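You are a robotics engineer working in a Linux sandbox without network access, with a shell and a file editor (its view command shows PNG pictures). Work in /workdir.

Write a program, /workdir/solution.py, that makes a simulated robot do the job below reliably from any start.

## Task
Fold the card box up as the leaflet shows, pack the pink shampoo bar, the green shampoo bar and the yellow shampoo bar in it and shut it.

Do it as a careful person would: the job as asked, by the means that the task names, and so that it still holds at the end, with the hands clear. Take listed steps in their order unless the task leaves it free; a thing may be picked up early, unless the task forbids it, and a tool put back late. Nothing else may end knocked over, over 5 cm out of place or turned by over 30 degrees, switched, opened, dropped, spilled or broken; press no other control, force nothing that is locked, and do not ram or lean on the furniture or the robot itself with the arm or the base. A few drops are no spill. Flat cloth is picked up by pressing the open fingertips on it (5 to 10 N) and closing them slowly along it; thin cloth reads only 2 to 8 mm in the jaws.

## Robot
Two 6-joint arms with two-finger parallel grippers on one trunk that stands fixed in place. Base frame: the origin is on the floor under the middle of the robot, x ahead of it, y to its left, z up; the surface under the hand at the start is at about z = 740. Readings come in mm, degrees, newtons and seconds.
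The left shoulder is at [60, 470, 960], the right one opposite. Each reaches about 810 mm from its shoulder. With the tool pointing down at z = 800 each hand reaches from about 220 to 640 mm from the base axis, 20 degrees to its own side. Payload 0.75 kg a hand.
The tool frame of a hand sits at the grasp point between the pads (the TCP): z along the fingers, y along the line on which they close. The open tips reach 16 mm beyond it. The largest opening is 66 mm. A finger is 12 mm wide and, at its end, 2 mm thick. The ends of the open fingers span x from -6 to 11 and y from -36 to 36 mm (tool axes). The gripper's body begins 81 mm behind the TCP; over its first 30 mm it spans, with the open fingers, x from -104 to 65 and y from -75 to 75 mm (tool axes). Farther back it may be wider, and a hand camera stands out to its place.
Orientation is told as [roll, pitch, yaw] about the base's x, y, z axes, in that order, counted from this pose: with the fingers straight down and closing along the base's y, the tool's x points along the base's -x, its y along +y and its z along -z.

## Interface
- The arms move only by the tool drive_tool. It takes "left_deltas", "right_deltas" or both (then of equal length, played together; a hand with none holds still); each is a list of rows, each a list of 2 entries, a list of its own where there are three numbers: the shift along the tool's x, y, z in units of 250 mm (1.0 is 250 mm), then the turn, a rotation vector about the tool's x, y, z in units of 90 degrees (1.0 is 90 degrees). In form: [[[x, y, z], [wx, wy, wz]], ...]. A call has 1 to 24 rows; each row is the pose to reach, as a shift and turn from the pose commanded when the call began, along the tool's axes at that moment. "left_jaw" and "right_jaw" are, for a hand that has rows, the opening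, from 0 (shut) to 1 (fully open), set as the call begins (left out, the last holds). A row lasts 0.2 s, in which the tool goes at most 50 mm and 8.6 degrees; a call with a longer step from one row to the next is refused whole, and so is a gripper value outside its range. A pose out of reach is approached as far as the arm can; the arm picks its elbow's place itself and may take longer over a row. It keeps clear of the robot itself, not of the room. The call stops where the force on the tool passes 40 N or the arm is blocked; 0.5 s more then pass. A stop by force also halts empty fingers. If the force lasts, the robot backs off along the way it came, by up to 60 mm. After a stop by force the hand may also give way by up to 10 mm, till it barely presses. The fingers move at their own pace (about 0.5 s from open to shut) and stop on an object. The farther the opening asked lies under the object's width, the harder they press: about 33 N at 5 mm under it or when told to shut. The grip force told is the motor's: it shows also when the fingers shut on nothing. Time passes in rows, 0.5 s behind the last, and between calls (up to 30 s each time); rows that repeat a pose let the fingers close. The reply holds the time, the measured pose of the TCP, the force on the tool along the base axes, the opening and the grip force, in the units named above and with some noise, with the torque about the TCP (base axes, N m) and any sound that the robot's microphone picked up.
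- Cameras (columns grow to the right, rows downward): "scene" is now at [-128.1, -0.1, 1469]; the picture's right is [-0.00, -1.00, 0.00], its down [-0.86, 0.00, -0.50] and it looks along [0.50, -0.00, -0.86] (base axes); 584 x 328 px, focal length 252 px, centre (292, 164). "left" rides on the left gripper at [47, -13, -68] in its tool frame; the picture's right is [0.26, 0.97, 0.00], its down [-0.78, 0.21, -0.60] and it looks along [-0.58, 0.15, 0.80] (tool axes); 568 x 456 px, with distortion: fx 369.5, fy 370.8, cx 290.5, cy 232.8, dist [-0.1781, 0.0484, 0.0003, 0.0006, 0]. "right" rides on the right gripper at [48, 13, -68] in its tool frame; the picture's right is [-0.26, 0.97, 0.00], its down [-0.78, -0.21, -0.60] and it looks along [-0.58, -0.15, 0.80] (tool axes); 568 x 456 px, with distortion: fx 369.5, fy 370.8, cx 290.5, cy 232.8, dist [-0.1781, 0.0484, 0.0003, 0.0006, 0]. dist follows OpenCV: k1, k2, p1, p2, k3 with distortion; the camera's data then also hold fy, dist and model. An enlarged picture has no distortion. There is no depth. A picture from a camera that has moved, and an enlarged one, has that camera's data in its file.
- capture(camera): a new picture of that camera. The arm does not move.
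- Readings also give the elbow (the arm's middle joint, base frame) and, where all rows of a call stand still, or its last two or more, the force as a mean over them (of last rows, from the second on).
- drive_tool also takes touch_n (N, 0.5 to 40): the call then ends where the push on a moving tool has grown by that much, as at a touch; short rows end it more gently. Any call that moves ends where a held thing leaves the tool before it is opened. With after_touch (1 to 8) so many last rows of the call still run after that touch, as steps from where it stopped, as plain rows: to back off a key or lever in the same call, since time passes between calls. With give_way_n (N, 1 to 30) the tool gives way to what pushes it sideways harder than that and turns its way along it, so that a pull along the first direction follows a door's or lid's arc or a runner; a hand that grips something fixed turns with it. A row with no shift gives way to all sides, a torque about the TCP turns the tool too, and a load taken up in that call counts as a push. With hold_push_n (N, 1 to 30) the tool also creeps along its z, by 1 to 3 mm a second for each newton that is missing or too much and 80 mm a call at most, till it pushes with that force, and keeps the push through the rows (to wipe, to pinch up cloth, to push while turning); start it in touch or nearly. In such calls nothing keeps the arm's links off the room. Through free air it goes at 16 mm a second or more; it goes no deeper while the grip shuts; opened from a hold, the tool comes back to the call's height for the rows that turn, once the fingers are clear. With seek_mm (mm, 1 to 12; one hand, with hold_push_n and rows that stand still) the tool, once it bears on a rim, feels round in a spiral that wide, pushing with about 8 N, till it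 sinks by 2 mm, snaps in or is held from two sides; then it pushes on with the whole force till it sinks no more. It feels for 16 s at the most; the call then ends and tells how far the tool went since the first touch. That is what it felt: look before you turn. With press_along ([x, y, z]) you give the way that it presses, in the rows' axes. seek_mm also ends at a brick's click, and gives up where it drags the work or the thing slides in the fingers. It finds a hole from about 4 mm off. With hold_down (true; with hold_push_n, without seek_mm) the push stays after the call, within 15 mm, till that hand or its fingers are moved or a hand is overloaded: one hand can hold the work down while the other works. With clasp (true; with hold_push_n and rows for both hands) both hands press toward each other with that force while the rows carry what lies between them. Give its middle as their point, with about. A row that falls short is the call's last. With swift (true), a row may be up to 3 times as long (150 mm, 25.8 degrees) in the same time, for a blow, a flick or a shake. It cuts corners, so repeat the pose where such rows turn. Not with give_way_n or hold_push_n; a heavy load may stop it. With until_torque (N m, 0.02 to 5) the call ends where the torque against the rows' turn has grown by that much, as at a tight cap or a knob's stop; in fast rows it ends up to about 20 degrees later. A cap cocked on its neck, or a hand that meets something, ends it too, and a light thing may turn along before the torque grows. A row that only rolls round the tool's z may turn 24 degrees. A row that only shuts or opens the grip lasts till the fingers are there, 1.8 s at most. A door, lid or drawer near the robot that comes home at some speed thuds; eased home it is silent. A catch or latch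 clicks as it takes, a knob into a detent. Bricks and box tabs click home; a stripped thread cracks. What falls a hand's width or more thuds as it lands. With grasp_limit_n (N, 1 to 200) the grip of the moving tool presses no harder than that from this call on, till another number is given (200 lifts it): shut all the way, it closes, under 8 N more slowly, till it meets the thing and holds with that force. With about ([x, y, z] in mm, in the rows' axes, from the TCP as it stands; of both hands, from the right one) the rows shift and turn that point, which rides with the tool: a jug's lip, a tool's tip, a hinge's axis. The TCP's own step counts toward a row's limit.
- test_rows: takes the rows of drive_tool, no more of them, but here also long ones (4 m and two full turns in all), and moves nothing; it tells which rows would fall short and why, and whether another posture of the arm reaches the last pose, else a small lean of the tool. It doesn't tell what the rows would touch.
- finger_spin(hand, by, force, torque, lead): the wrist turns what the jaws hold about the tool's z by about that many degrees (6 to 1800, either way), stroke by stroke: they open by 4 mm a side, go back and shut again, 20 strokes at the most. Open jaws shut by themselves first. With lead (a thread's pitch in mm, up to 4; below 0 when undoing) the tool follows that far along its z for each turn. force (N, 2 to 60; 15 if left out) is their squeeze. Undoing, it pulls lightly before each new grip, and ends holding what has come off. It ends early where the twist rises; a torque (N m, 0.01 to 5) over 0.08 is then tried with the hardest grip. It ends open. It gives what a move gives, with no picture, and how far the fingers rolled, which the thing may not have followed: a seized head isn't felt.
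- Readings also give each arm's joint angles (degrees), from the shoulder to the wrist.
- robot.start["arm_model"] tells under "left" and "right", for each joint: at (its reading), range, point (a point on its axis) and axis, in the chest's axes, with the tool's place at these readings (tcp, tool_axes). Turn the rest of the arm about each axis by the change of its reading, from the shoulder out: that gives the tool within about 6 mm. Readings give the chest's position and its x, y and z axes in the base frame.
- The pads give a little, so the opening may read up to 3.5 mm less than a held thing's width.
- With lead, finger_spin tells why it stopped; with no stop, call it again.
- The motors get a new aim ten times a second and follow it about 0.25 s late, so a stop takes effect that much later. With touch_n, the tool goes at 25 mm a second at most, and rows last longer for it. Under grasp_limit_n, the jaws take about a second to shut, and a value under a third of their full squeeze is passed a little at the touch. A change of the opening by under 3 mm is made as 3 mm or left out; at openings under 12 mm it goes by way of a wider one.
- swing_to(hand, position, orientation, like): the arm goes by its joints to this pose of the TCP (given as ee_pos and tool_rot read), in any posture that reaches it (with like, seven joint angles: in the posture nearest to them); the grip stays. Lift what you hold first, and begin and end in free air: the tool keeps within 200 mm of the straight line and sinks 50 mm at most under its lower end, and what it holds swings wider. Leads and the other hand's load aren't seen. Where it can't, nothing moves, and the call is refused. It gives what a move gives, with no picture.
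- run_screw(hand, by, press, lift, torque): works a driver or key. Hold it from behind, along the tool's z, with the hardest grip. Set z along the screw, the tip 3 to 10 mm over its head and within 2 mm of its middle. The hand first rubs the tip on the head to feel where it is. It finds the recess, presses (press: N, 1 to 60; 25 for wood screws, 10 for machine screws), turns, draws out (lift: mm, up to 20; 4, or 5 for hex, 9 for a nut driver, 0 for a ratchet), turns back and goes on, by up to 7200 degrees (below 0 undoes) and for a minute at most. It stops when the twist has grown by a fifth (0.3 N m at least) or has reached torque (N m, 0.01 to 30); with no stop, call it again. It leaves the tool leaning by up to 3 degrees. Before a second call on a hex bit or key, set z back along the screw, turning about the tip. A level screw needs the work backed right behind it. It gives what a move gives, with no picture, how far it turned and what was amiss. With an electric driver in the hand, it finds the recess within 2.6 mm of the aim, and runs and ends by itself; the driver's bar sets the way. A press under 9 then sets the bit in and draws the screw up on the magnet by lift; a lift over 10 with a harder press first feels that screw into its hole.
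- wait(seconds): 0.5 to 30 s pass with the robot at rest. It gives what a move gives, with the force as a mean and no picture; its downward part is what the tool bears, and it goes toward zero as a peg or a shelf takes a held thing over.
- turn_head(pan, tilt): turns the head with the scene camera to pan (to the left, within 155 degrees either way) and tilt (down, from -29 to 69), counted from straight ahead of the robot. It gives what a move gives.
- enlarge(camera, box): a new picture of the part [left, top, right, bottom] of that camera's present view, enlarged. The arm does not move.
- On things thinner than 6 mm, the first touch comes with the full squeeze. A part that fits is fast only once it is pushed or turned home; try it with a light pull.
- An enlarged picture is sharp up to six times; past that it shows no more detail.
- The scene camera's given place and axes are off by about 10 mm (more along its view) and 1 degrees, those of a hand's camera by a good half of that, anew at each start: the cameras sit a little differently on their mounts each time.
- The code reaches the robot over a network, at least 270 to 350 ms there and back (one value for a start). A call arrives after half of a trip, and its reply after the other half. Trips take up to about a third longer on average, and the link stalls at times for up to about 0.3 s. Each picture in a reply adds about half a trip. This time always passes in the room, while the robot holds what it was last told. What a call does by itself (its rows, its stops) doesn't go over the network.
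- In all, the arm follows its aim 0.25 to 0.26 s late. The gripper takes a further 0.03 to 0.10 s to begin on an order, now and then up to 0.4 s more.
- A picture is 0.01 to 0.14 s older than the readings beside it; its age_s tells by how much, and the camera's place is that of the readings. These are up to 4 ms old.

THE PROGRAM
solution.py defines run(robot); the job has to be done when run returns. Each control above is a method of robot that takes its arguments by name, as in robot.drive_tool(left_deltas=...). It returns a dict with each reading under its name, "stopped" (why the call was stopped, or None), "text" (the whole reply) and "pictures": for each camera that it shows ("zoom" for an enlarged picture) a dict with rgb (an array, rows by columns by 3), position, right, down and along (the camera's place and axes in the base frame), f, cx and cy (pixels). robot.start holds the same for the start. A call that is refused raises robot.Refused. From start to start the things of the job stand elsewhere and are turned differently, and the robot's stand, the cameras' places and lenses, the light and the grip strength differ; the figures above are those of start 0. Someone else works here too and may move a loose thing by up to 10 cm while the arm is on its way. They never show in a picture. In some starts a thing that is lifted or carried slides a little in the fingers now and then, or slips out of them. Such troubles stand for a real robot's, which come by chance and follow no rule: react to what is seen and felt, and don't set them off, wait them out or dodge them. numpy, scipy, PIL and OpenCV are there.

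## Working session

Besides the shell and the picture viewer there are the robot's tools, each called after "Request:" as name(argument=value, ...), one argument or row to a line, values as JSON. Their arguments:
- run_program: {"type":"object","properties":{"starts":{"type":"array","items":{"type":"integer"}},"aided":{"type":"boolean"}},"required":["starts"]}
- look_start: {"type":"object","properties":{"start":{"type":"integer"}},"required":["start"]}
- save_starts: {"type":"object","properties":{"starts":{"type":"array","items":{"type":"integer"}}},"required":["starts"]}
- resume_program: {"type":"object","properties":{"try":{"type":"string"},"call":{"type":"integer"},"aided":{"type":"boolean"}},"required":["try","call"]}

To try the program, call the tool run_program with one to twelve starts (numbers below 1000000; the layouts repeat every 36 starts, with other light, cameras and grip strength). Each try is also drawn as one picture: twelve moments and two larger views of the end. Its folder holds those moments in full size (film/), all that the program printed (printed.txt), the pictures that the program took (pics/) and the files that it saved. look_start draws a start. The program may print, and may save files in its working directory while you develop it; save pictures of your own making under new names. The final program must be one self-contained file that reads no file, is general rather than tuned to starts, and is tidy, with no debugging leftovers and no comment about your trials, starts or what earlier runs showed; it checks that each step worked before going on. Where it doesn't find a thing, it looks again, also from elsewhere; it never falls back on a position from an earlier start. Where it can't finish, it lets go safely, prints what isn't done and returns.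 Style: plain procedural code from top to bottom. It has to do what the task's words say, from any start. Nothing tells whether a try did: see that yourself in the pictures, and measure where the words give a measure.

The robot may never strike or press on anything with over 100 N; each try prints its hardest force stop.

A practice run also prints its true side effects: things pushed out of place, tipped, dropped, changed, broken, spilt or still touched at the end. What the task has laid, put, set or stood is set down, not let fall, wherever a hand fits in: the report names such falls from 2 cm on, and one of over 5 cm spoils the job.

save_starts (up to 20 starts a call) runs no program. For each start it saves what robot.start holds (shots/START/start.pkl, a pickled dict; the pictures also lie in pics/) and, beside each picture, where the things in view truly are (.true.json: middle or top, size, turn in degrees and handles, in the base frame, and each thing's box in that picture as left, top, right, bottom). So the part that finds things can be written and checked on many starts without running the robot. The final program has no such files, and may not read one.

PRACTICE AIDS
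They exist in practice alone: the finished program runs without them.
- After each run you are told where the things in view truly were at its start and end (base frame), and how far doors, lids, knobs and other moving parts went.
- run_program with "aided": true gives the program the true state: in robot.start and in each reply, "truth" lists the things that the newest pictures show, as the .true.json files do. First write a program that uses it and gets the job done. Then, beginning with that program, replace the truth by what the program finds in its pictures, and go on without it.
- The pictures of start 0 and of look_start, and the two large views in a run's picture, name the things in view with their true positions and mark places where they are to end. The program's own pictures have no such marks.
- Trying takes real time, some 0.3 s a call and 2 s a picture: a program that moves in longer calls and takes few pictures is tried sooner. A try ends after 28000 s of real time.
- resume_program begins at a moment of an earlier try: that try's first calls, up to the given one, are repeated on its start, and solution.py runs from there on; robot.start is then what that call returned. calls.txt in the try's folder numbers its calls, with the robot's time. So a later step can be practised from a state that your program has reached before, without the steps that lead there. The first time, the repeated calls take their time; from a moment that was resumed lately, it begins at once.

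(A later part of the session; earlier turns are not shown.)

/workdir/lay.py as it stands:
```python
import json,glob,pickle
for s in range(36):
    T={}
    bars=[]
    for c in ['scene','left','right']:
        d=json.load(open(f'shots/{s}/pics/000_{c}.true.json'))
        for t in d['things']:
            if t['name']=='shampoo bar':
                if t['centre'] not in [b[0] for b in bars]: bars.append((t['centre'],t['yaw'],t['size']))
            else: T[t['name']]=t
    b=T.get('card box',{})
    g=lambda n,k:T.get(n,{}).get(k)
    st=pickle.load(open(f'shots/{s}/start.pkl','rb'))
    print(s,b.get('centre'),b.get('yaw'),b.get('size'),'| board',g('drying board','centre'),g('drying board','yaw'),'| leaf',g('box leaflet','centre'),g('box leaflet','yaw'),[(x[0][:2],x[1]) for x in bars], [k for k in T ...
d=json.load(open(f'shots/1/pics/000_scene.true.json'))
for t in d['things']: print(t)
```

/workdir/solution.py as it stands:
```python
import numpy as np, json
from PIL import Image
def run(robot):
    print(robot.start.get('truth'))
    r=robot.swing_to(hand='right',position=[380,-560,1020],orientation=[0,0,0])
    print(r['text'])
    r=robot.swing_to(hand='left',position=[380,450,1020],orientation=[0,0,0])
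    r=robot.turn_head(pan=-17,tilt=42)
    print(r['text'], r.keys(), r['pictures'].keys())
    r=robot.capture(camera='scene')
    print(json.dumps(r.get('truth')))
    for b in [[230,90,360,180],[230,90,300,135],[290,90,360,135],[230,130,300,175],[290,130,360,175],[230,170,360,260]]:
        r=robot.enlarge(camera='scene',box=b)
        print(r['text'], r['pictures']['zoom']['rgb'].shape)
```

Request:
run_program(
  starts=[1],
  aided=true,
)

```text
start 1: the program ran to its end; ended at 9 s after 10 calls; force stops 0; side effects: none; picture: runs/004_start1/film.png
truly, at the start (base frame, mm): card box middle [337.0, -182.0, 741.0], turned 177.0 degrees; shampoo bar middle [459.0, 251.0, 759.0], turned 154.0 degrees; card box inside top [337.0, -184.0, 743.0], turned 177.0 degrees; shampoo bar middle [411.0, 175.0, 759.0], turned 140.0 degrees; shampoo bar middle [363.0, 98.0, 759.0], turned 151.0 degrees; card box left side middle [456.0, -188.0, 741.0], turned to 0.0 degrees (shut 90.0, open 0.0); card box back wall middle [333.0, -276.0, 741.0], turned to -0.0 degrees (shut 90.0, open 0.0); card box left back ear middle [452.0, -281.0, 741.0], turned to 0.0 degrees (shut 90.0, open 0.0); drying board middle [411.0, 175.0, 744.0], turned 148.0 degrees; box leaflet middle [628.0, -239.0, 873.0], turned -97.0 degrees; card box front wall middle [341.0, -88.0, 741.0], turned to -0.0 degrees (shut 90.0, open 0.0); card box left front ear middle [460.0, -91.0, 741.0], turned to -0.0 degrees (shut 90.0, open 0.0); card box lid middle [329.0, -365.0, 741.0], turned to 0.0 degrees (shut 90.0, open 0.0); card box left lid wing middle [437.0, -373.0, 741.0], turned to 0.0 degrees (shut 90.0, open 0.0); card box wall top middle [343.0, -62.0, 741.0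], turned to -0.0 degrees (shut 90.0, open 0.0); card box right side middle [218.0, -177.0, 741.0], turned to 0.0 degrees (shut 90.0, open 0.0)
truly, at the end (base frame, mm): card box middle [337.0, -182.0, 741.0], turned 177.0 degrees; shampoo bar middle [459.0, 251.0, 759.0], turned 154.0 degrees; card box inside top [337.0, -184.0, 743.0], turned 177.0 degrees; shampoo bar middle [411.0, 175.0, 759.0], turned 140.0 degrees; shampoo bar middle [363.0, 98.0, 759.0], turned 151.0 degrees; card box lid flap middle [325.0, -450.0, 741.0], turned to 0.0 degrees (shut 90.0, open 0.0); card box left lid wing middle [437.0, -373.0, 741.0], turned to 0.0 degrees (shut 90.0, open 0.0); card box lid middle [329.0, -365.0, 741.0], turned to 0.0 degrees (shut 90.0, open 0.0); card box right lid wing middle [220.0, -363.0, 741.0], turned to 0.0 degrees (shut 90.0, open 0.0); drying board middle [411.0, 175.0, 744.0], turned 148.0 degrees; card box back wall middle [333.0, -276.0, 741.0], turned to -0.0 degrees (shut 90.0, open 0.0); card box left back ear middle [452.0, -281.0, 741.0], turned to 0.0 degrees (shut 90.0, open 0.0); folded yellow t-shirt middle [743.0, 597.0, 899.0], turned -89.0 degrees; folded yellow t-shirt middle [751.0, 602.0, 878.0], turned -91.0 degrees; linen board middle [748.0, 600.0, 864.0], turned -90.0 degrees; card box right back ear middle [214.0, -270.0, 741.0], turned to 0.0 degrees (shut 90.0, open 0.0)
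truly, parts that move: card box left side turns from 90 (shut) to 0 (open) degrees: 0 at the start, 0 to 0 on the way, 0 at the end; card box back wall turns from 90 (shut) to 0 (open) degrees: -0 at the start, -0 to -0 on the way, -0 at the end; card box left back ear turns from 90 (shut) to 0 (open) degrees: 0 at the start, 0 to 0 on the way, 0 at the end; card box front wall turns from 90 (shut) to 0 (open) degrees: -0 at the start, -0 to -0 on the way, -0 at the end; card box left front ear turns from 90 (shut) to 0 (open) degrees: -0 at the start, -0 to -0 on the way, -0 at the end; card box lid turns from 90 (shut) to 0 (open) degrees: 0 at the start, 0 to 0 on the way, 0 at the end; card box left lid wing turns from 90 (shut) to 0 (open) degrees: 0 at the start, 0 to 0 on the way, 0 at the end; card box wall top turns from 90 (shut) to 0 (open) degrees: -0 at the start, -0 to -0 on the way, -0 at the end
: [50.0, 50.0, 22.0], "yaw": 151.0, "tilt": 0, "foot_top_z": [748.0, 770.0]}, {"name": "card box lid flap", "centre": [325.0, -450.0, 741.0], "handles": [[324.0, -460.0, 741.0]], "moves": "turns", "axis": [-1.0, 0.05, 0.0], "pivot": [326.0, -431.0, 741.0], "now": 0.0, "shut_open": [90.0, 0.0]}, {"name": "card box left lid wing", "centre": [437.0, -373.0, 741.0], "handles": [[449.0, -384.0, 741.0]], "moves": "turns", "axis": [-0.05, -1.0, 0.0], "pivot": [421.0, -370.0, 741.0], "now": 0.0, "shut_open": [90.0, 0.0]}, {"name": "card box lid", "centre": [329.0, -365.0, 741.0], "moves": "turns", "axis": [-1.0, 0.05, 0.0], "pivot": [332.0, -299.0, 741.0], "now": 0.0, "shut_open": [90.0, 0.0]}, {"name": "card box right lid wing", "centre": [220.0, -363.0, 741.0], "handles": [[207.0, -373.0, 741.0]], "moves": "turns", "axis": [0.05, 1.0, 0.0], "pivot": [237.0, -361.0, 741.0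], "now": 0.0, "shut_open": [90.0, 0.0]}, {"name": "drying board", "centre": [411.0, 175.0, 744.0], "size": [110.0, 280.0, 8.0], "yaw": 148.0, "tilt": 0, "foot_top_z": [740.0, 748.0]}, {"name": "card box back wall", "centre": [333.0, -276.0, 741.0], "moves": "turns", "axis": [-1.0, 0.05, 0.0], "pivot": [334.0, -254.0, 741.0], "now": -0.0, "shut_open": [90.0, 0.0]}, {"name": "card box left back ear", "centre": [452.0, -281.0, 741.0], "handles": [[442.0, -300.0, 741.0]], "moves": "turns", "axis": [-1.0, 0.05, 0.0], "pivot": [454.0, -256.0, 741.0], "now": 0.0, "shut_open": [90.0, 0.0]}, {"name": "folded yellow t-shirt", "centre": [743.0, 597.0, 899.0], "size": [215.0, 244.0, 21.0], "yaw": -89.0, "tilt": 0, "foot_top_z": [889.0, 909.0]}, {"name": "folded yellow t-shirt", "centre": [751.0, 602.0, 878.0], "size": [215.0, 244.0, 21.0], "yaw": -91.0, "tilt": 0, "foot_top_z": [866.0, 890.0]}, {"name": "linen board", "centre": [748.0, 600.0, 864.0], "size": [220.0, 270.0, 8.0], "yaw": -90.0, "tilt": 0, "foot_top_z": [860.0, 868.0]}, {"name": "card box right back ear", "centre": [214.0, -270.0, 741.0], "handles": [[217.0, -289.0, 741.0]], "moves": "turns", "axis": [-1.0, 0.05, 0.0], "pivot": [214.0, -245.0, 741.0], "now": 0.0, "shut_open": [90.0, 0.0]}]
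3.64 times; it has an f, cx and cy of its own (328, 584, 3)
7.29 times; it has an f, cx and cy of its own (328, 584, 3)
7.29 times; it has an f, cx and cy of its own (328, 584, 3)
7.29 times; it has an f, cx and cy of its own (328, 584, 3)
7.29 times; it has an f, cx and cy of its own (328, 584, 3)
3.64 times; it has an f, cx and cy of its own (328, 584, 3)
```

```bash
cd /workdir && ls -R runs/004_start1; cat runs/004_start1/calls.txt; cut -c1-600 runs/004_start1/printed.txt | head -60
```

```text
runs/004_start1:
calls.txt
film
film.png
pics
printed.txt
solution.py

runs/004_start1/film:
00_0s.png
01_0s.png
02_5s.png
03_5s.png
04_5s.png
05_5s.png
06_6s.png
07_6s.png
08_6s.png
09_6s.png
10_9s.png
11_9s.png

runs/004_start1/pics:
000_left.json
000_left.png
000_right.json
000_right.png
000_scene.json
000_scene.png
005_scene.json
005_scene.png
006_zoom.json
006_zoom.png
007_zoom.json
007_zoom.png
008_zoom.json
008_zoom.png
009_zoom.json
009_zoom.png
010_zoom.json
010_zoom.png
011_zoom.json
011_zoom.png
1 1.9 s swing_to
2 3.7 s swing_to
3 5.3 s turn_head
4 5.7 s capture
5 6.3 s enlarge
6 6.8 s enlarge
7 7.5 s enlarge
8 8.1 s enlarge
9 8.6 s enlarge
10 9.1 s enlarge
[{'name': 'card box', 'centre': [337.0, -182.0, 741.0], 'size': [193.0, 143.0, 3.0], 'yaw': 177.0, 'tilt': 0, 'foot_top_z': [740.0, 743.0]}, {'name': 'shampoo bar', 'centre': [459.0, 251.0, 759.0], 'size': [50.0, 50.0, 22.0], 'yaw': 154.0, 'tilt': 0, 'foot_top_z': [748.0, 770.0]}, {'name': 'card box inside', 'top': [337.0, -184.0, 743.0], 'size': [166.0, 106.0], 'yaw': 177.0}, {'name': 'shampoo bar', 'centre': [411.0, 175.0, 759.0], 'size': [50.0, 50.0, 22.0], 'yaw': 140.0, 'tilt': 0, 'foot_top_z': [748.0, 770.0]}, {'name': 'shampoo bar', 'centre': [363.0, 98.0, 759.0], 'size': [50.0, 50.0, 22
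t: 1.9
left_ee_pos: [368.4, 197.8, 1022.3]
left_tool_rot: [0.7, 0.9, -0.1]
left_contact_force: [1.1, -0.3, 0.4]
left_wrist_torque: [0.1, 0.04, 0.02]
left_width: 66.0
left_finger_force: 0.0
left_joint angles: [41.4, 11.1, 0.0, 83.0, 0.2, 87.1, 41.2]
left_elbow: [147.0, 393.0, 1243.0]
right_ee_pos: [380.7, -559.0, 1012.3]
right_tool_rot: [0.4, 1.5, 0.0]
right_contact_force: [7.5, -1.2, 2.2]
right_wrist_torque: [0.05, 0.11, -0.05]
right_width: 66.0
right_finger_force: 0.0
right_joint angles: [-15.5, -3.2, 0.0, 103.0, -0.1, 81.8, -15.5]
right_elbow: [101.1, -481.0, 1262.9]
chest position: [-0.1, 0.0, 960.0]
chest axes: [[1.0, -0.0001, 0.0], [0.0001, 1.0, 0.0], [0.0, 0.0, 1.0]]
head pan, tilt: [1.9, 49.5]
t: 5.3
left_ee_pos: [379.9, 449.1, 1012.3]
left_tool_rot: [0.0, 1.4, -0.1]
left_contact_force: [5.4, -1.2, 0.7]
left_wrist_torque: [0.06, 0.06, 0.07]
left_width: 66.0
left_finger_force: 0.1
left_joint angles: [3.7, -5.6, 0.0, 105.6, 0.1, 81.4, 3.5]
left_elbow: [90.1, 468.1, 1263.9]
right_ee_pos: [380.3, -559.0, 1012.0]
right_tool_rot: [0.4, 1.5, 0.0]
right_contact_force: [5.9, -1.4, 1.6]
right_wrist_torque: [-0.01, 0.08, -0.07]
right_width: 66.0
right_finger_force: 0.1
right_joint angles: [-15.5, -3.3, 0.0, 103.1, -0.1, 81.8, -15.6]
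right_elbow: [101.1, -481.0, 1262.9]
chest position: [-0.1, 0.0, 960.0]
chest axes: [[1.0, 0.0, 0.0], [0.0, 1.0, 0.0], [0.0, 0.0, 1.0]]
head pan, tilt: [-17.0, 42.0] dict_keys(['stopped', 'text', 't', 'left_ee_pos', 'left_tool_rot', 'left_contact_force', 'left_wrist_torque', 'left_width', 'left_finger_force', 'left_joint angles', 'left_elbow', 'right_ee_pos', 'right_tool_rot', 'right_contact_force', 'right_wrist_torque', 'right_width', 'right_finger_force', 'right_joint angles', 'right_elbow', 'chest position', 'chest axes', 'head pan, tilt', 'truth', 'pictures']) dict_keys([])
[{"name": "card box", "centre": [337.0, -182.0, 741.0], "size": [193.0, 143.0, 3.0], "yaw": 177.0, "tilt": 0, "foot_top_z": [740.0, 743.0]}, {"name": "shampoo bar", "centre": [459.0, 251.0, 759.0], "size": [50.0, 50.0, 22.0], "yaw": 154.0, "tilt": 0, "foot_top_z": [748.0, 770.0]}, {"name": "card box inside", "top": [337.0, -184.0, 743.0], "size": [166.0, 106.0], "yaw": 177.0}, {"name": "shampoo bar", "centre": [411.0, 175.0, 759.0], "size": [50.0, 50.0, 22.0], "yaw": 140.0, "tilt": 0, "foot_top_z": [748.0, 770.0]}, {"name": "shampoo bar", "centre": [363.0, 98.0, 759.0], "size": [50.0, 50.0, 22
3.64 times; it has an f, cx and cy of its own (328, 584, 3)
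7.29 times; it has an f, cx and cy of its own (328, 584, 3)
7.29 times; it has an f, cx and cy of its own (328, 584, 3)
7.29 times; it has an f, cx and cy of its own (328, 584, 3)
7.29 times; it has an f, cx and cy of its own (328, 584, 3)
3.64 times; it has an f, cx and cy of its own (328, 584, 3)
```

View /workdir/runs/004_start1/film.png

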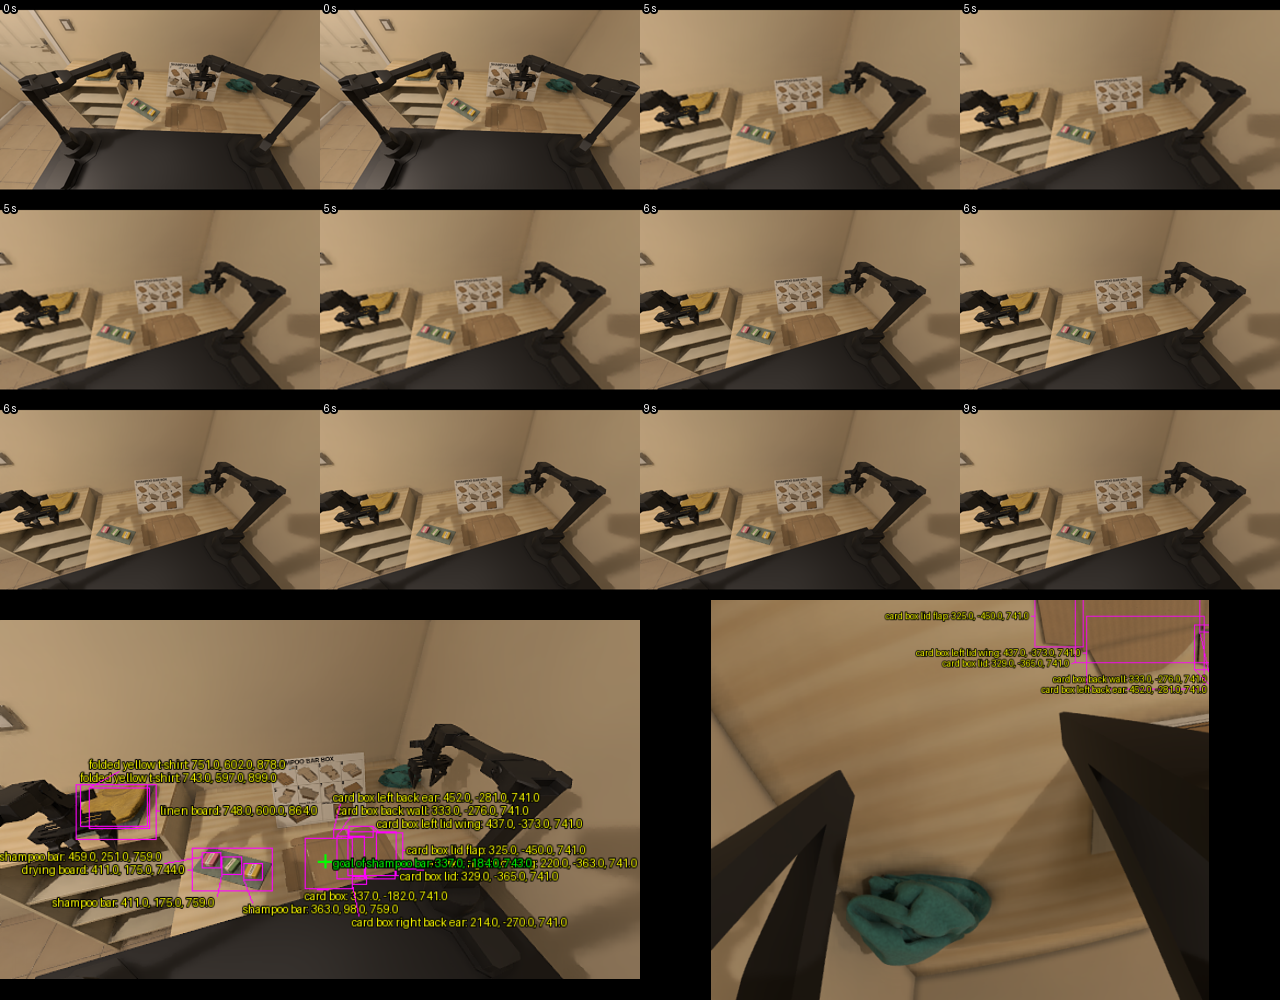

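```bash
cd /workdir && cat > mont.py <<'E'
import sys,glob
from PIL import Image, ImageDraw
def mont(files,out,cols=3,scale=1.0):
    ims=[Image.open(f).convert('RGB') for f in files]
    w=int(max(i.width for i in ims)*scale);h=int(max(i.height for i in ims)*scale)
    rows=(len(ims)+cols-1)//cols
    W=Image.new('RGB',(w*cols,h*rows))
    for k,(i,f) in enumerate(zip(ims,files)):
        i=i.resize((int(i.width*scale),int(i.height*scale)),Image.LANCZOS)
        ImageDraw.Draw(i).text((3,3),f.split('/')[-1],fill=(0,255,255))
        W.paste(i,(w*(k%cols),h*(k//cols)))
    W.save(out)
if __name__=='__main__':
    mont(sys.argv[3:],'/workdir/m.png',int(sys.argv[1]),float(sys.argv[2]))
E
python3 mont.py 2 1.4 runs/004_start1/pics/*zoom.png
```

```text
(no output)
```

View /workdir/m.png

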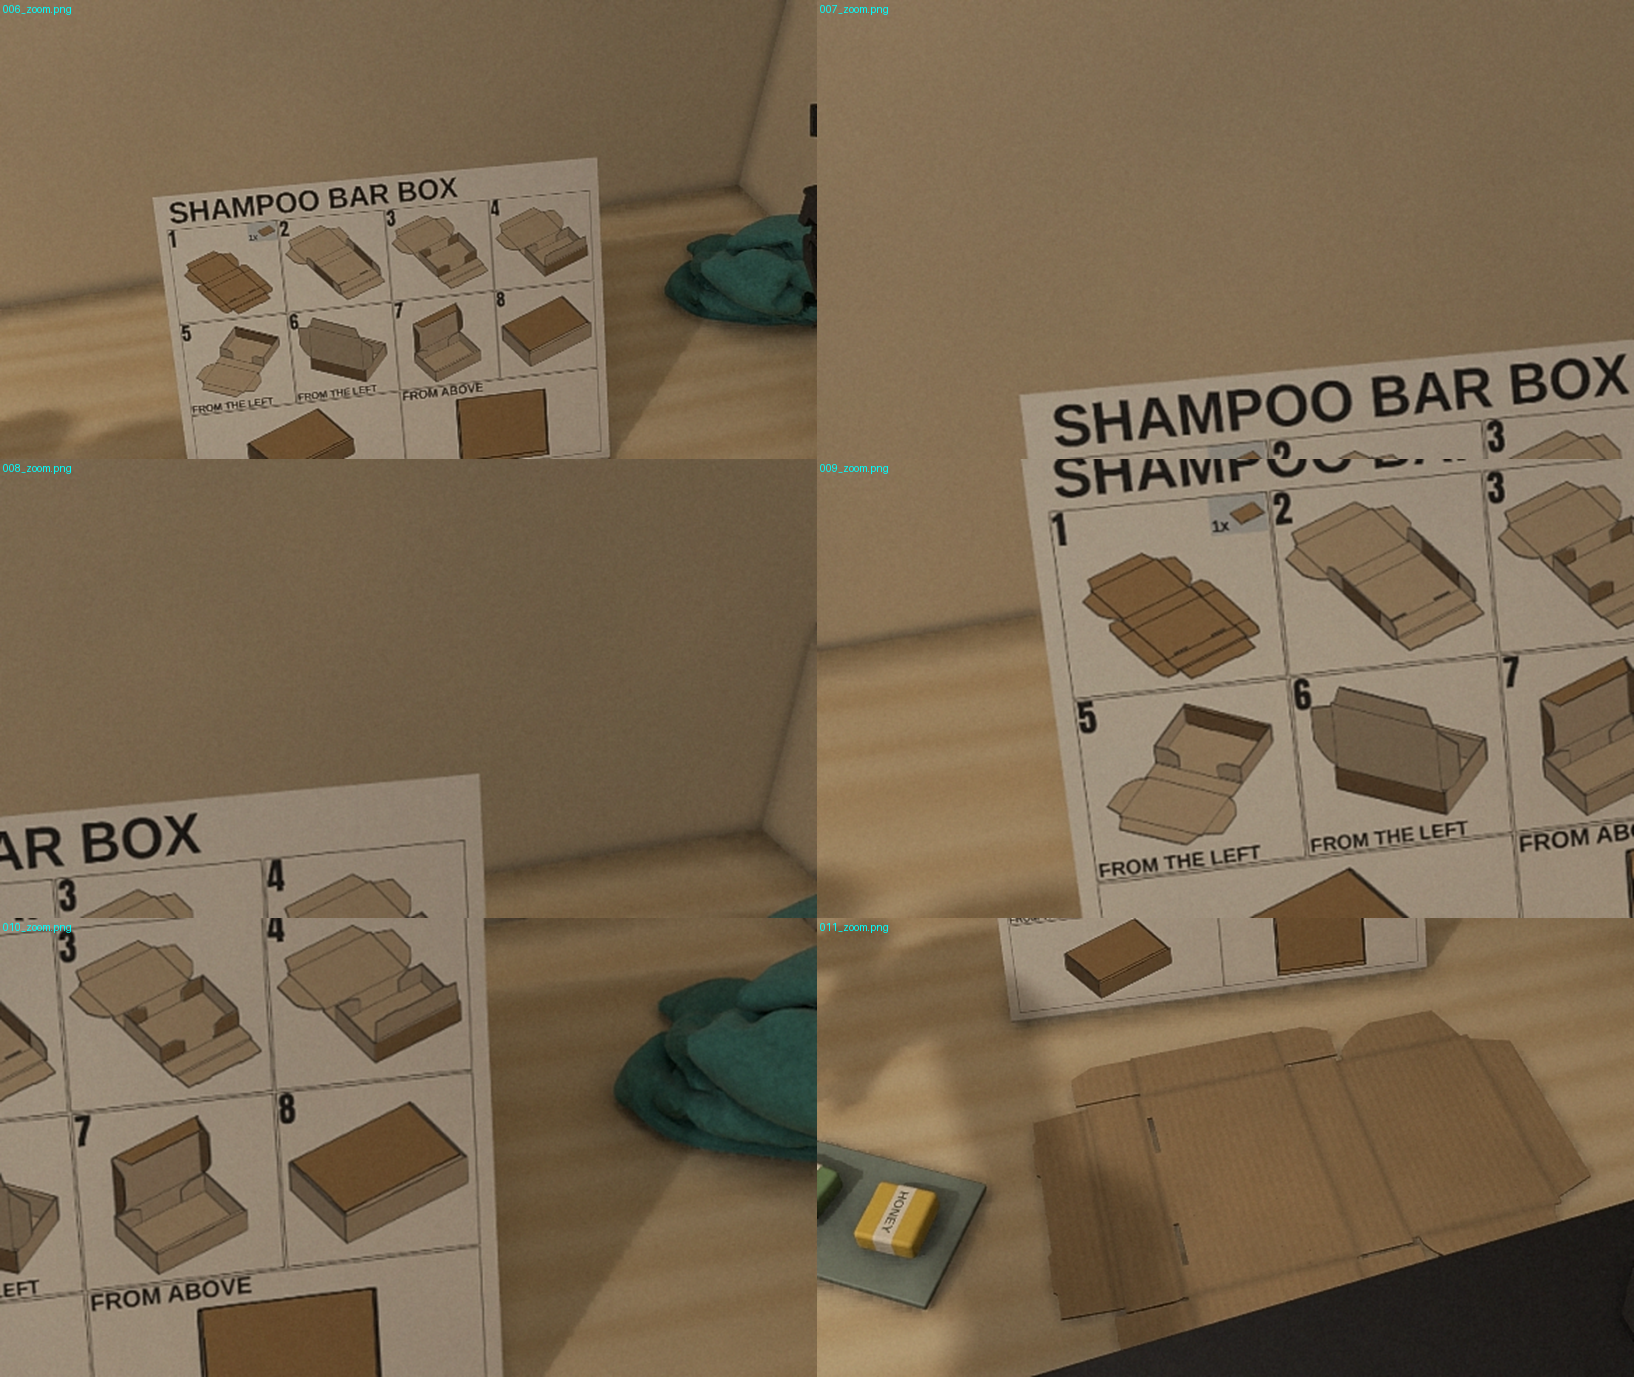

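```bash
cd /workdir && cat > geo.py <<'E'
import json,numpy as np,collections
acc=collections.defaultdict(list)
for s in range(36):
    T={}
    for c in ['scene','left','right']:
        for t in json.load(open(f'shots/{s}/pics/000_{c}.true.json'))['things']: T[t['name']]=t
    if 'card box' not in T: print('no',s);continue
    b=T['card box']; c=np.array(b['centre']); y=np.radians(b['yaw'])
    R=np.array([[np.cos(y),np.sin(y),0],[-np.sin(y),np.cos(y),0],[0,0,1]])
    fw=[(n,(R@(np.array(t['centre'])-c)).round()) for n,t in T.items() if n in('card box front wall','card box back wall')]
    if s in (0,12,17,26): print(s,b['yaw'],fw)
    for n,t in T.items():
        if n.startswith('card box '):
            for k in ('centre','pivot','top'):
                if k in t: acc[n,k].append(R@(np.array(t[k])-c))
            if 'handles' in t: acc[n,'h'].append(R@(np.array(t['handles'][0])-c))
            if 'axis' in t: acc[n,'ax'].append(R@np.array(t['axis']))
for k in sorted(acc):
    a=np.array(acc[k]); print(k,len(a),a.mean(0).round(1),a.std(0).round(1))
E
python3 geo.py; python3 mont.py 3 1.0 shots/{12,17,26,19,22,30,20,25,35}/pics/000_scene.png
```

```text
0 -178.0 [('card box front wall', array([ -0., -95.,   0.])), ('card box back wall', array([ 0., 94.,  0.]))]
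12 -24.0 [('card box back wall', array([-0., 94.,  0.])), ('card box front wall', array([ -1., -94.,   0.]))]
17 10.0 [('card box back wall', array([ 0., 93.,  0.])), ('card box front wall', array([  1., -95.,   0.]))]
26 -20.0 [('card box back wall', array([-0., 95.,  0.])), ('card box front wall', array([  0., -95.,   0.]))]
('card box back wall', 'ax') 36 [ 1. -0.  0.] [0. 0. 0.]
('card box back wall', 'centre') 36 [-0.2 94.2  0. ] [0.5 0.4 0. ]
('card box back wall', 'pivot') 36 [-0.1 71.5  0. ] [0.4 0.4 0. ]
('card box front wall', 'ax') 36 [-1.  0.  0.] [0. 0. 0.]
('card box front wall', 'centre') 36 [ -0.1 -94.3   0. ] [0.6 0.4 0. ]
('card box front wall', 'pivot') 36 [ -0.1 -71.6   0. ] [0.5 0.5 0. ]
('card box inner wall', 'ax') 34 [-1.  0.  0.] [0. 0. 0.]
('card box inner wall', 'centre') 34 [-1.000e-01 -1.456e+02  0.000e+00] [0.8 0.4 0. ]
('card box inner wall', 'h') 34 [  -0.  -159.7    0. ] [0.9 0.4 0. ]
('card box inner wall', 'pivot') 34 [-1.000e-01 -1.234e+02  0.000e+00] [0.7 0.4 0. ]
('card box inside', 'top') 36 [-0.2  1.7  2. ] [0.4 0.5 0. ]
('card box left back ear', 'ax') 25 [1. 0. 0.] [0. 0. 0.]
('card box left back ear', 'centre') 25 [-119.1   93.5    0. ] [0.6 0.6 0. ]
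('card box left back ear', 'h') 25 [-110.1  112.5    0. ] [0.6 0.6 0. ]
('card box left back ear', 'pivot') 25 [-120.   68.    0.] [0.5 0.7 0. ]
('card box left front ear', 'ax') 30 [-1.  0.  0.] [0. 0. 0.]
('card box left front ear', 'centre') 30 [-118.9  -96.9    0. ] [0.6 0.6 0. ]
('card box left front ear', 'h') 30 [-109.8 -119.1    0. ] [0.7 0.7 0. ]
('card box left front ear', 'pivot') 30 [-119.7  -68.2    0. ] [0.4 0.7 0. ]
('card box left lid wing', 'ax') 8 [-0.  1.  0.] [0. 0. 0.]
('card box left lid wing', 'centre') 8 [-109.3  186.     0. ] [0.8 0.6 0. ]
('card box left lid wing', 'h') 8 [-121.5  196.4    0. ] [1.  0.5 0. ]
('card box left lid wing', 'pivot') 8 [-92.5 183.4   0. ] [0.9 0.5 0. ]
('card box left side', 'ax') 36 [0. 1. 0.] [0. 0. 0.]
('card box left side', 'centre') 36 [-1.192e+02 -1.000e-01  0.000e+00] [0.3 0.7 0. ]
('card box left side', 'pivot') 36 [-96.6  -0.1   0. ] [0.4 0.6 0. ]
('card box lid', 'ax') 25 [1. 0. 0.] [0. 0. 0.]
('card box lid', 'centre') 25 [ -0.4 183.3   0. ] [0.8 0.4 0. ]
('card box lid', 'pivot') 25 [ -0.3 116.6   0. ] [0.6 0.4 0. ]
('card box lid flap', 'ax') 4 [1. 0. 0.] [0. 0. 0.]
('card box lid flap', 'centre') 4 [2.000e-01 2.682e+02 0.000e+00] [1.4 0.3 0. ]
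('card box lid flap', 'h') 4 [  0.  278.7   0. ] [1.2 0.2 0. ]
('card box lid flap', 'pivot') 4 [  0.3 249.6   0. ] [1.  0.3 0. ]
('card box right back ear', 'ax') 24 [ 1. -0.  0.] [0. 0. 0.]
('card box right back ear', 'centre') 24 [118.7  93.6   0. ] [0.5 0.7 0. ]
('card box right back ear', 'h') 24 [114.5 112.7   0. ] [0.7 0.6 0. ]
('card box right back ear', 'pivot') 24 [119.5  68.3   0. ] [0.5 0.7 0. ]
('card box right front ear', 'ax') 26 [-1.  0.  0.] [0. 0. 0.]
('card box right front ear', 'centre') 26 [118.8 -96.8   0. ] [0.6 0.7 0. ]
('card box right front ear', 'h') 26 [ 114.7 -119.1    0. ] [0.6 0.7 0. ]
('card box right front ear', 'pivot') 26 [119.5 -68.3   0. ] [0.5 0.7 0. ]
('card box right lid wing', 'ax') 12 [-0. -1.  0.] [0. 0. 0.]
('card box right lid wing', 'centre') 12 [109.1 186.1   0. ] [0.8 0.6 0. ]
('card box right lid wing', 'h') 12 [121.1 196.2   0. ] [0.7 0.6 0. ]
('card box right lid wing', 'pivot') 12 [ 92.1 183.3   0. ] [0.8 0.5 0. ]
('card box right side', 'ax') 30 [-0. -1.  0.] [0. 0. 0.]
('card box right side', 'centre') 30 [1.191e+02 1.000e-01 0.000e+00] [0.3 0.6 0. ]
('card box right side', 'pivot') 30 [96.4  0.   0. ] [0.4 0.7 0. ]
('card box wall top', 'ax') 36 [-1.  0.  0.] [0. 0. 0.]
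('card box wall top', 'centre') 36 [-1.000e-01 -1.202e+02  0.000e+00] [0.7 0.4 0. ]
('card box wall top', 'pivot') 36 [   0.  -116.6    0. ] [0.6 0.5 0. ]
```

View /workdir/m.png

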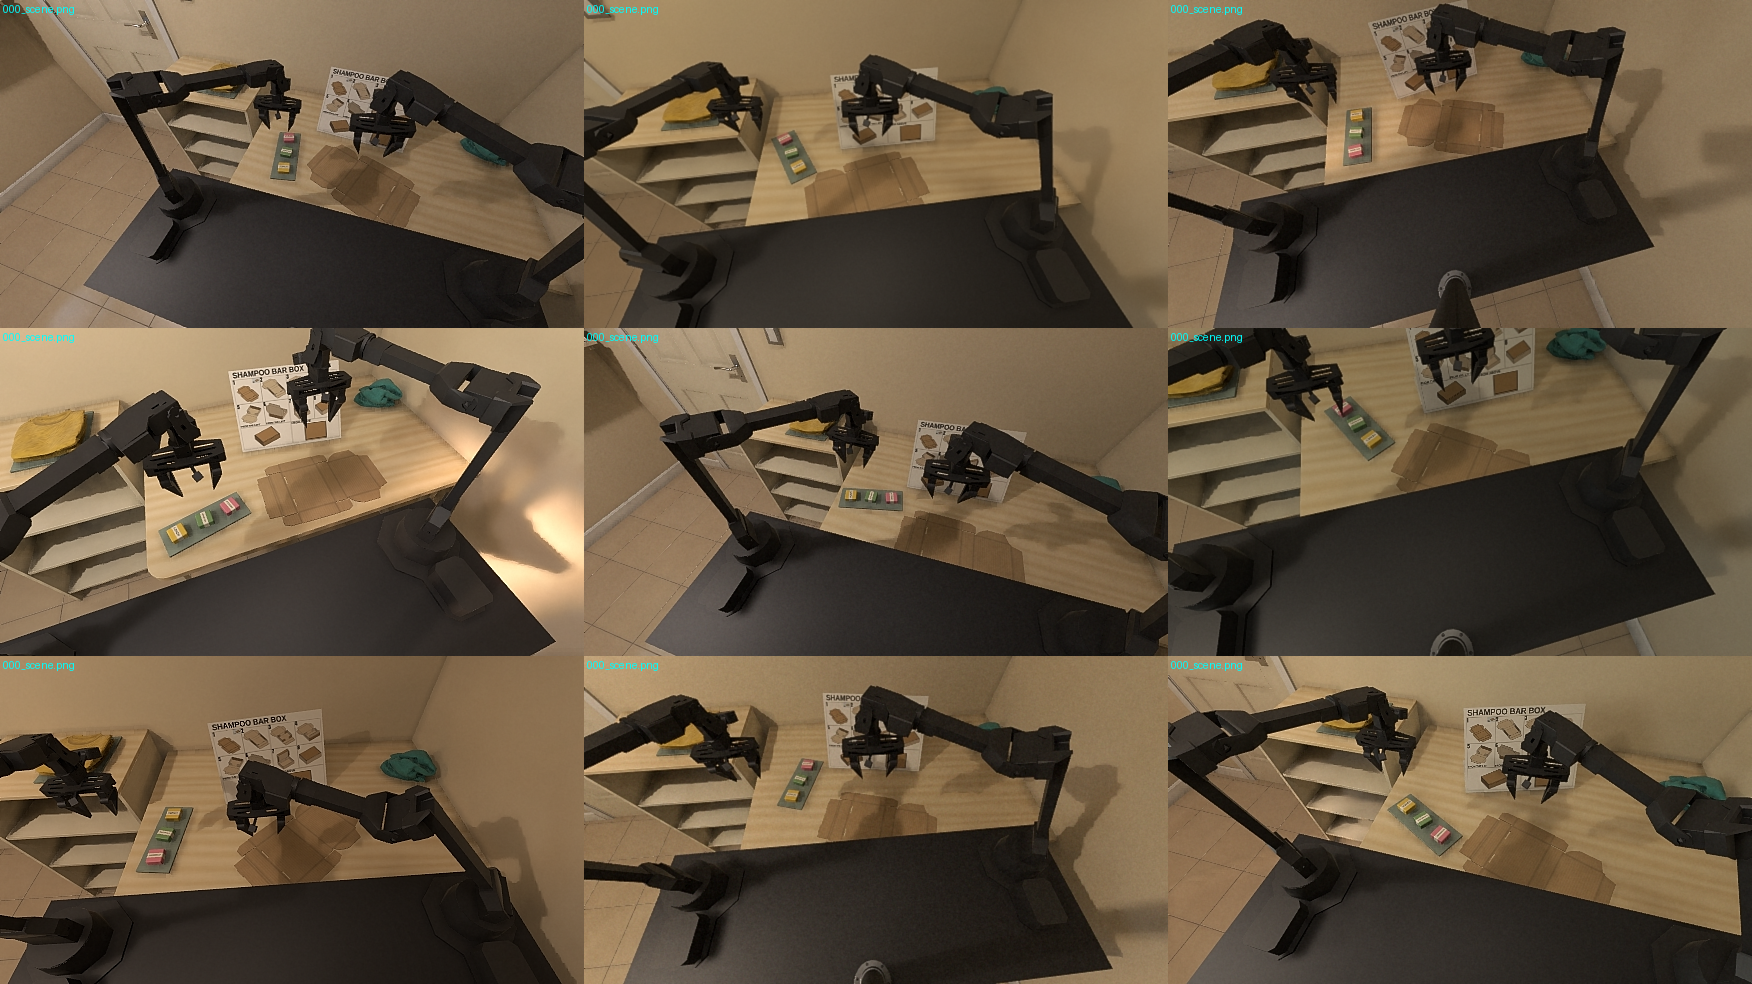

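```bash
mkdir -p /workdir/dev && cd /workdir
cat > dev/lib0.py <<'E'
import numpy as np, json
from scipy.spatial.transform import Rotation as Rot
R0=np.diag([-1.,1.,-1.])
def rpy2R(r): return Rot.from_euler('xyz',r,degrees=True).as_matrix()@R0
def R2rpy(R): return Rot.from_matrix(R@R0).as_euler('xyz',degrees=True)
def rv(v): return Rot.from_rotvec(np.radians(v)).as_matrix()
def unit(v): v=np.asarray(v,float); return v/np.linalg.norm(v)
def frame(z,y):
    z=unit(z); y=np.asarray(y,float); y=unit(y-z*(y@z)); return np.column_stack([np.cross(y,z),y,z])
class G: pass
g=G()
def init(robot):
    g.robot=robot; g.r=robot.start
def pose(h): return np.array(g.r[h+'_ee_pos'],float), rpy2R(g.r[h+'_tool_rot'])
def swing(h,p,R,**k):
    g.r=g.robot.swing_to(hand=h,position=[float(x) for x in p],orientation=[float(x) for x in R2rpy(R)],**k); return g.r
def show(h,tag=''):
    r=g.r
    print(tag,h[0],'t',r['t'],'p',r[h+'_ee_pos'],'rot',r[h+'_tool_rot'],'F',r[h+'_contact_force'],'w',r[h+'_width'],'j',r[h+'_joint angles'],r['stopped'] or '')
E
cat > dev/e1.py <<'E'
def run(robot):
    init(robot)
    swing('left',[380,300,950],R0)
    # right hand above the blank, camera looking down
    for yaw,p in [(0,[330,-230,1020]),(60,[330,-230,1020]),(0,[330,-180,900])]:
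        R=rv([0,0,yaw])@rv([0,30,0])@R0
        swing('right',p,R); show('right')
        r=robot.capture(camera='right')
    swing('right',[380,-100,950],frame([0,1,0],[1,0,0])); show('right')
    swing('left',[380,130,950],frame([0,0,-1],[1,0,0])); show('left')
    r=robot.capture(camera='right')
    robot.turn_head(pan=0,tilt=45)
    r=robot.capture(camera='scene')
    r=robot.enlarge(camera='scene',box=[200,80,400,200])
    swing('left',[380,130,950],frame([0,0,-1],[0,1,0])); show('left')
    r=robot.capture(camera='right')
    r=robot.enlarge(camera='scene',box=[200,80,400,200])
E
cat dev/lib0.py dev/e1.py > solution.py
```

```text
(no output)
```

Request:
run_program(
  starts=[1],
)

```text
start 1: the program ran to its end; ended at 19 s after 16 calls; force stops 0; side effects: none; picture: runs/005_start1/film.png
truly, at the start (base frame, mm): card box middle [337.0, -182.0, 741.0], turned 177.0 degrees; shampoo bar middle [459.0, 251.0, 759.0], turned 154.0 degrees; card box inside top [337.0, -184.0, 743.0], turned 177.0 degrees; shampoo bar middle [411.0, 175.0, 759.0], turned 140.0 degrees; shampoo bar middle [363.0, 98.0, 759.0], turned 151.0 degrees; card box left side middle [456.0, -188.0, 741.0], turned to 0.0 degrees (shut 90.0, open 0.0); card box back wall middle [333.0, -276.0, 741.0], turned to -0.0 degrees (shut 90.0, open 0.0); card box left back ear middle [452.0, -281.0, 741.0], turned to 0.0 degrees (shut 90.0, open 0.0); drying board middle [411.0, 175.0, 744.0], turned 148.0 degrees; box leaflet middle [628.0, -239.0, 873.0], turned -97.0 degrees; card box front wall middle [341.0, -88.0, 741.0], turned to -0.0 degrees (shut 90.0, open 0.0); card box left front ear middle [460.0, -91.0, 741.0], turned to -0.0 degrees (shut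 90.0, open 0.0); card box lid middle [329.0, -365.0, 741.0], turned to 0.0 degrees (shut 90.0, open 0.0); card box left lid wing middle [437.0, -373.0, 741.0], turned to 0.0 degrees (shut 90.0, open 0.0); card box wall top middle [343.0, -62.0, 741.0], turned to -0.0 degrees (shut 90.0, open 0.0); card box right side middle [218.0, -177.0, 741.0], turned to 0.0 degrees (shut 90.0, open 0.0)
truly, at the end (base frame, mm): card box middle [337.0, -182.0, 741.0], turned 177.0 degrees; shampoo bar middle [459.0, 251.0, 759.0], turned 154.0 degrees; card box inside top [337.0, -184.0, 743.0], turned 177.0 degrees; shampoo bar middle [411.0, 175.0, 759.0], turned 140.0 degrees; shampoo bar middle [363.0, 98.0, 759.0], turned 151.0 degrees; drying board middle [411.0, 175.0, 744.0], turned 148.0 degrees; card box front wall middle [341.0, -88.0, 741.0], turned to -0.0 degrees (shut 90.0, open 0.0); card box wall top middle [343.0, -62.0, 741.0], turned to -0.0 degrees (shut 90.0, open 0.0); card box inner wall middle [344.0, -37.0, 741.0], turned to 0.0 degrees (shut 90.0, open 0.0); card box left front ear middle [460.0, -91.0, 741.0], turned to -0.0 degrees (shut 90.0, open 0.0); card box left side middle [456.0, -188.0, 741.0], turned to 0.0 degrees (shut 90.0, open 0.0); card box right front ear middle [223.0, -80.0, 741.0], turned to -0.0 degrees (shut 90.0, open 0.0); card box right side middle [218.0, -177.0, 741.0], turned to 0.0 degrees (shut 90.0, open 0.0); card box back wall middle [333.0, -276.0, 741.0], turned to -0.0 degrees (shut 90.0, open 0.0); card box left back ear middle [452.0, -281.0, 741.0], turned to 0.0 degrees (shut 90.0, open 0.0); box leaflet middle [628.0, -239.0, 873.0], turned -97.0 degrees
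truly, parts that move: card box left side turns from 90 (shut) to 0 (open) degrees: 0 at the start, 0 to 0 on the way, 0 at the end; card box back wall turns from 90 (shut) to 0 (open) degrees: -0 at the start, -0 to -0 on the way, -0 at the end; card box left back ear turns from 90 (shut) to 0 (open) degrees: 0 at the start, 0 to 0 on the way, 0 at the end; card box front wall turns from 90 (shut) to 0 (open) degrees: -0 at the start, -0 to -0 on the way, -0 at the end; card box left front ear turns from 90 (shut) to 0 (open) degrees: -0 at the start, -0 to -0 on the way, -0 at the end; card box lid turns from 90 (shut) to 0 (open) degrees: 0 at the start, 0 to 0 on the way, 0 at the end; card box left lid wing turns from 90 (shut) to 0 (open) degrees: 0 at the start, 0 to 0 on the way, 0 at the end; card box wall top turns from 90 (shut) to 0 (open) degrees: -0 at the start, -0 to -0 on the way, -0 at the end
 r t 2.9 p [327.8, -230.5, 1012.9] rot [-1.1, 30.7, -0.4] F [-7.3, -4.0, -2.8] w 66.0 j [33.2, 17.2, 0.0, 81.4, 16.3, 107.7, 34.7] 
 r t 5.1 p [329.0, -232.2, 1013.5] rot [0.5, 30.9, 59.9] F [-6.3, -7.0, -2.6] w 66.0 j [45.3, 20.4, 0.0, 76.5, -7.6, 113.2, -15.6] 
 r t 7.3 p [328.9, -180.3, 897.3] rot [-0.2, 30.1, 0.7] F [2.2, 1.3, 1.8] w 66.0 j [38.3, 28.9, 0.0, 85.4, 17.6, 90.5, 33.8] 
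solution.py:28: UserWarning: Gimbal lock detected. Setting third angle to zero since it is not possible to uniquely determine all angles.
  swing('right',[380,-100,950],frame([0,1,0],[1,0,0])); show('right')
 r t 10.8 p [376.6, -98.7, 937.2] rot [-45.4, 88.3, -134.7] F [4.9, 3.5, -3.7] w 66.0 j [28.3, 29.2, 0.0, 117.6, 113.0, 74.3, 31.4] 
 l t 12.8 p [377.4, 134.2, 941.4] rot [-0.9, 0.8, -89.4] F [-5.8, 6.5, -1.3] w 66.0 j [46.5, 23.5, 0.0, 80.0, 0.1, 77.7, -42.9] 
 l t 18.1 p [378.1, 133.4, 941.9] rot [0.9, 1.0, -0.4] F [-2.7, 3.1, 0.8] w 66.0 j [46.6, 23.9, 0.0, 79.4, 0.1, 78.2, 46.1]
```

```bash
cd /workdir && ls runs/005_start1/pics/*.png; python3 mont.py 3 1.0 $(ls runs/005_start1/pics/*.png | grep -v /000)
```

```text
runs/005_start1/pics/000_left.png
runs/005_start1/pics/000_right.png
runs/005_start1/pics/000_scene.png
runs/005_start1/pics/003_right.png
runs/005_start1/pics/006_right.png
runs/005_start1/pics/008_right.png
runs/005_start1/pics/012_right.png
runs/005_start1/pics/014_scene.png
runs/005_start1/pics/015_zoom.png
runs/005_start1/pics/017_right.png
runs/005_start1/pics/018_zoom.png
```

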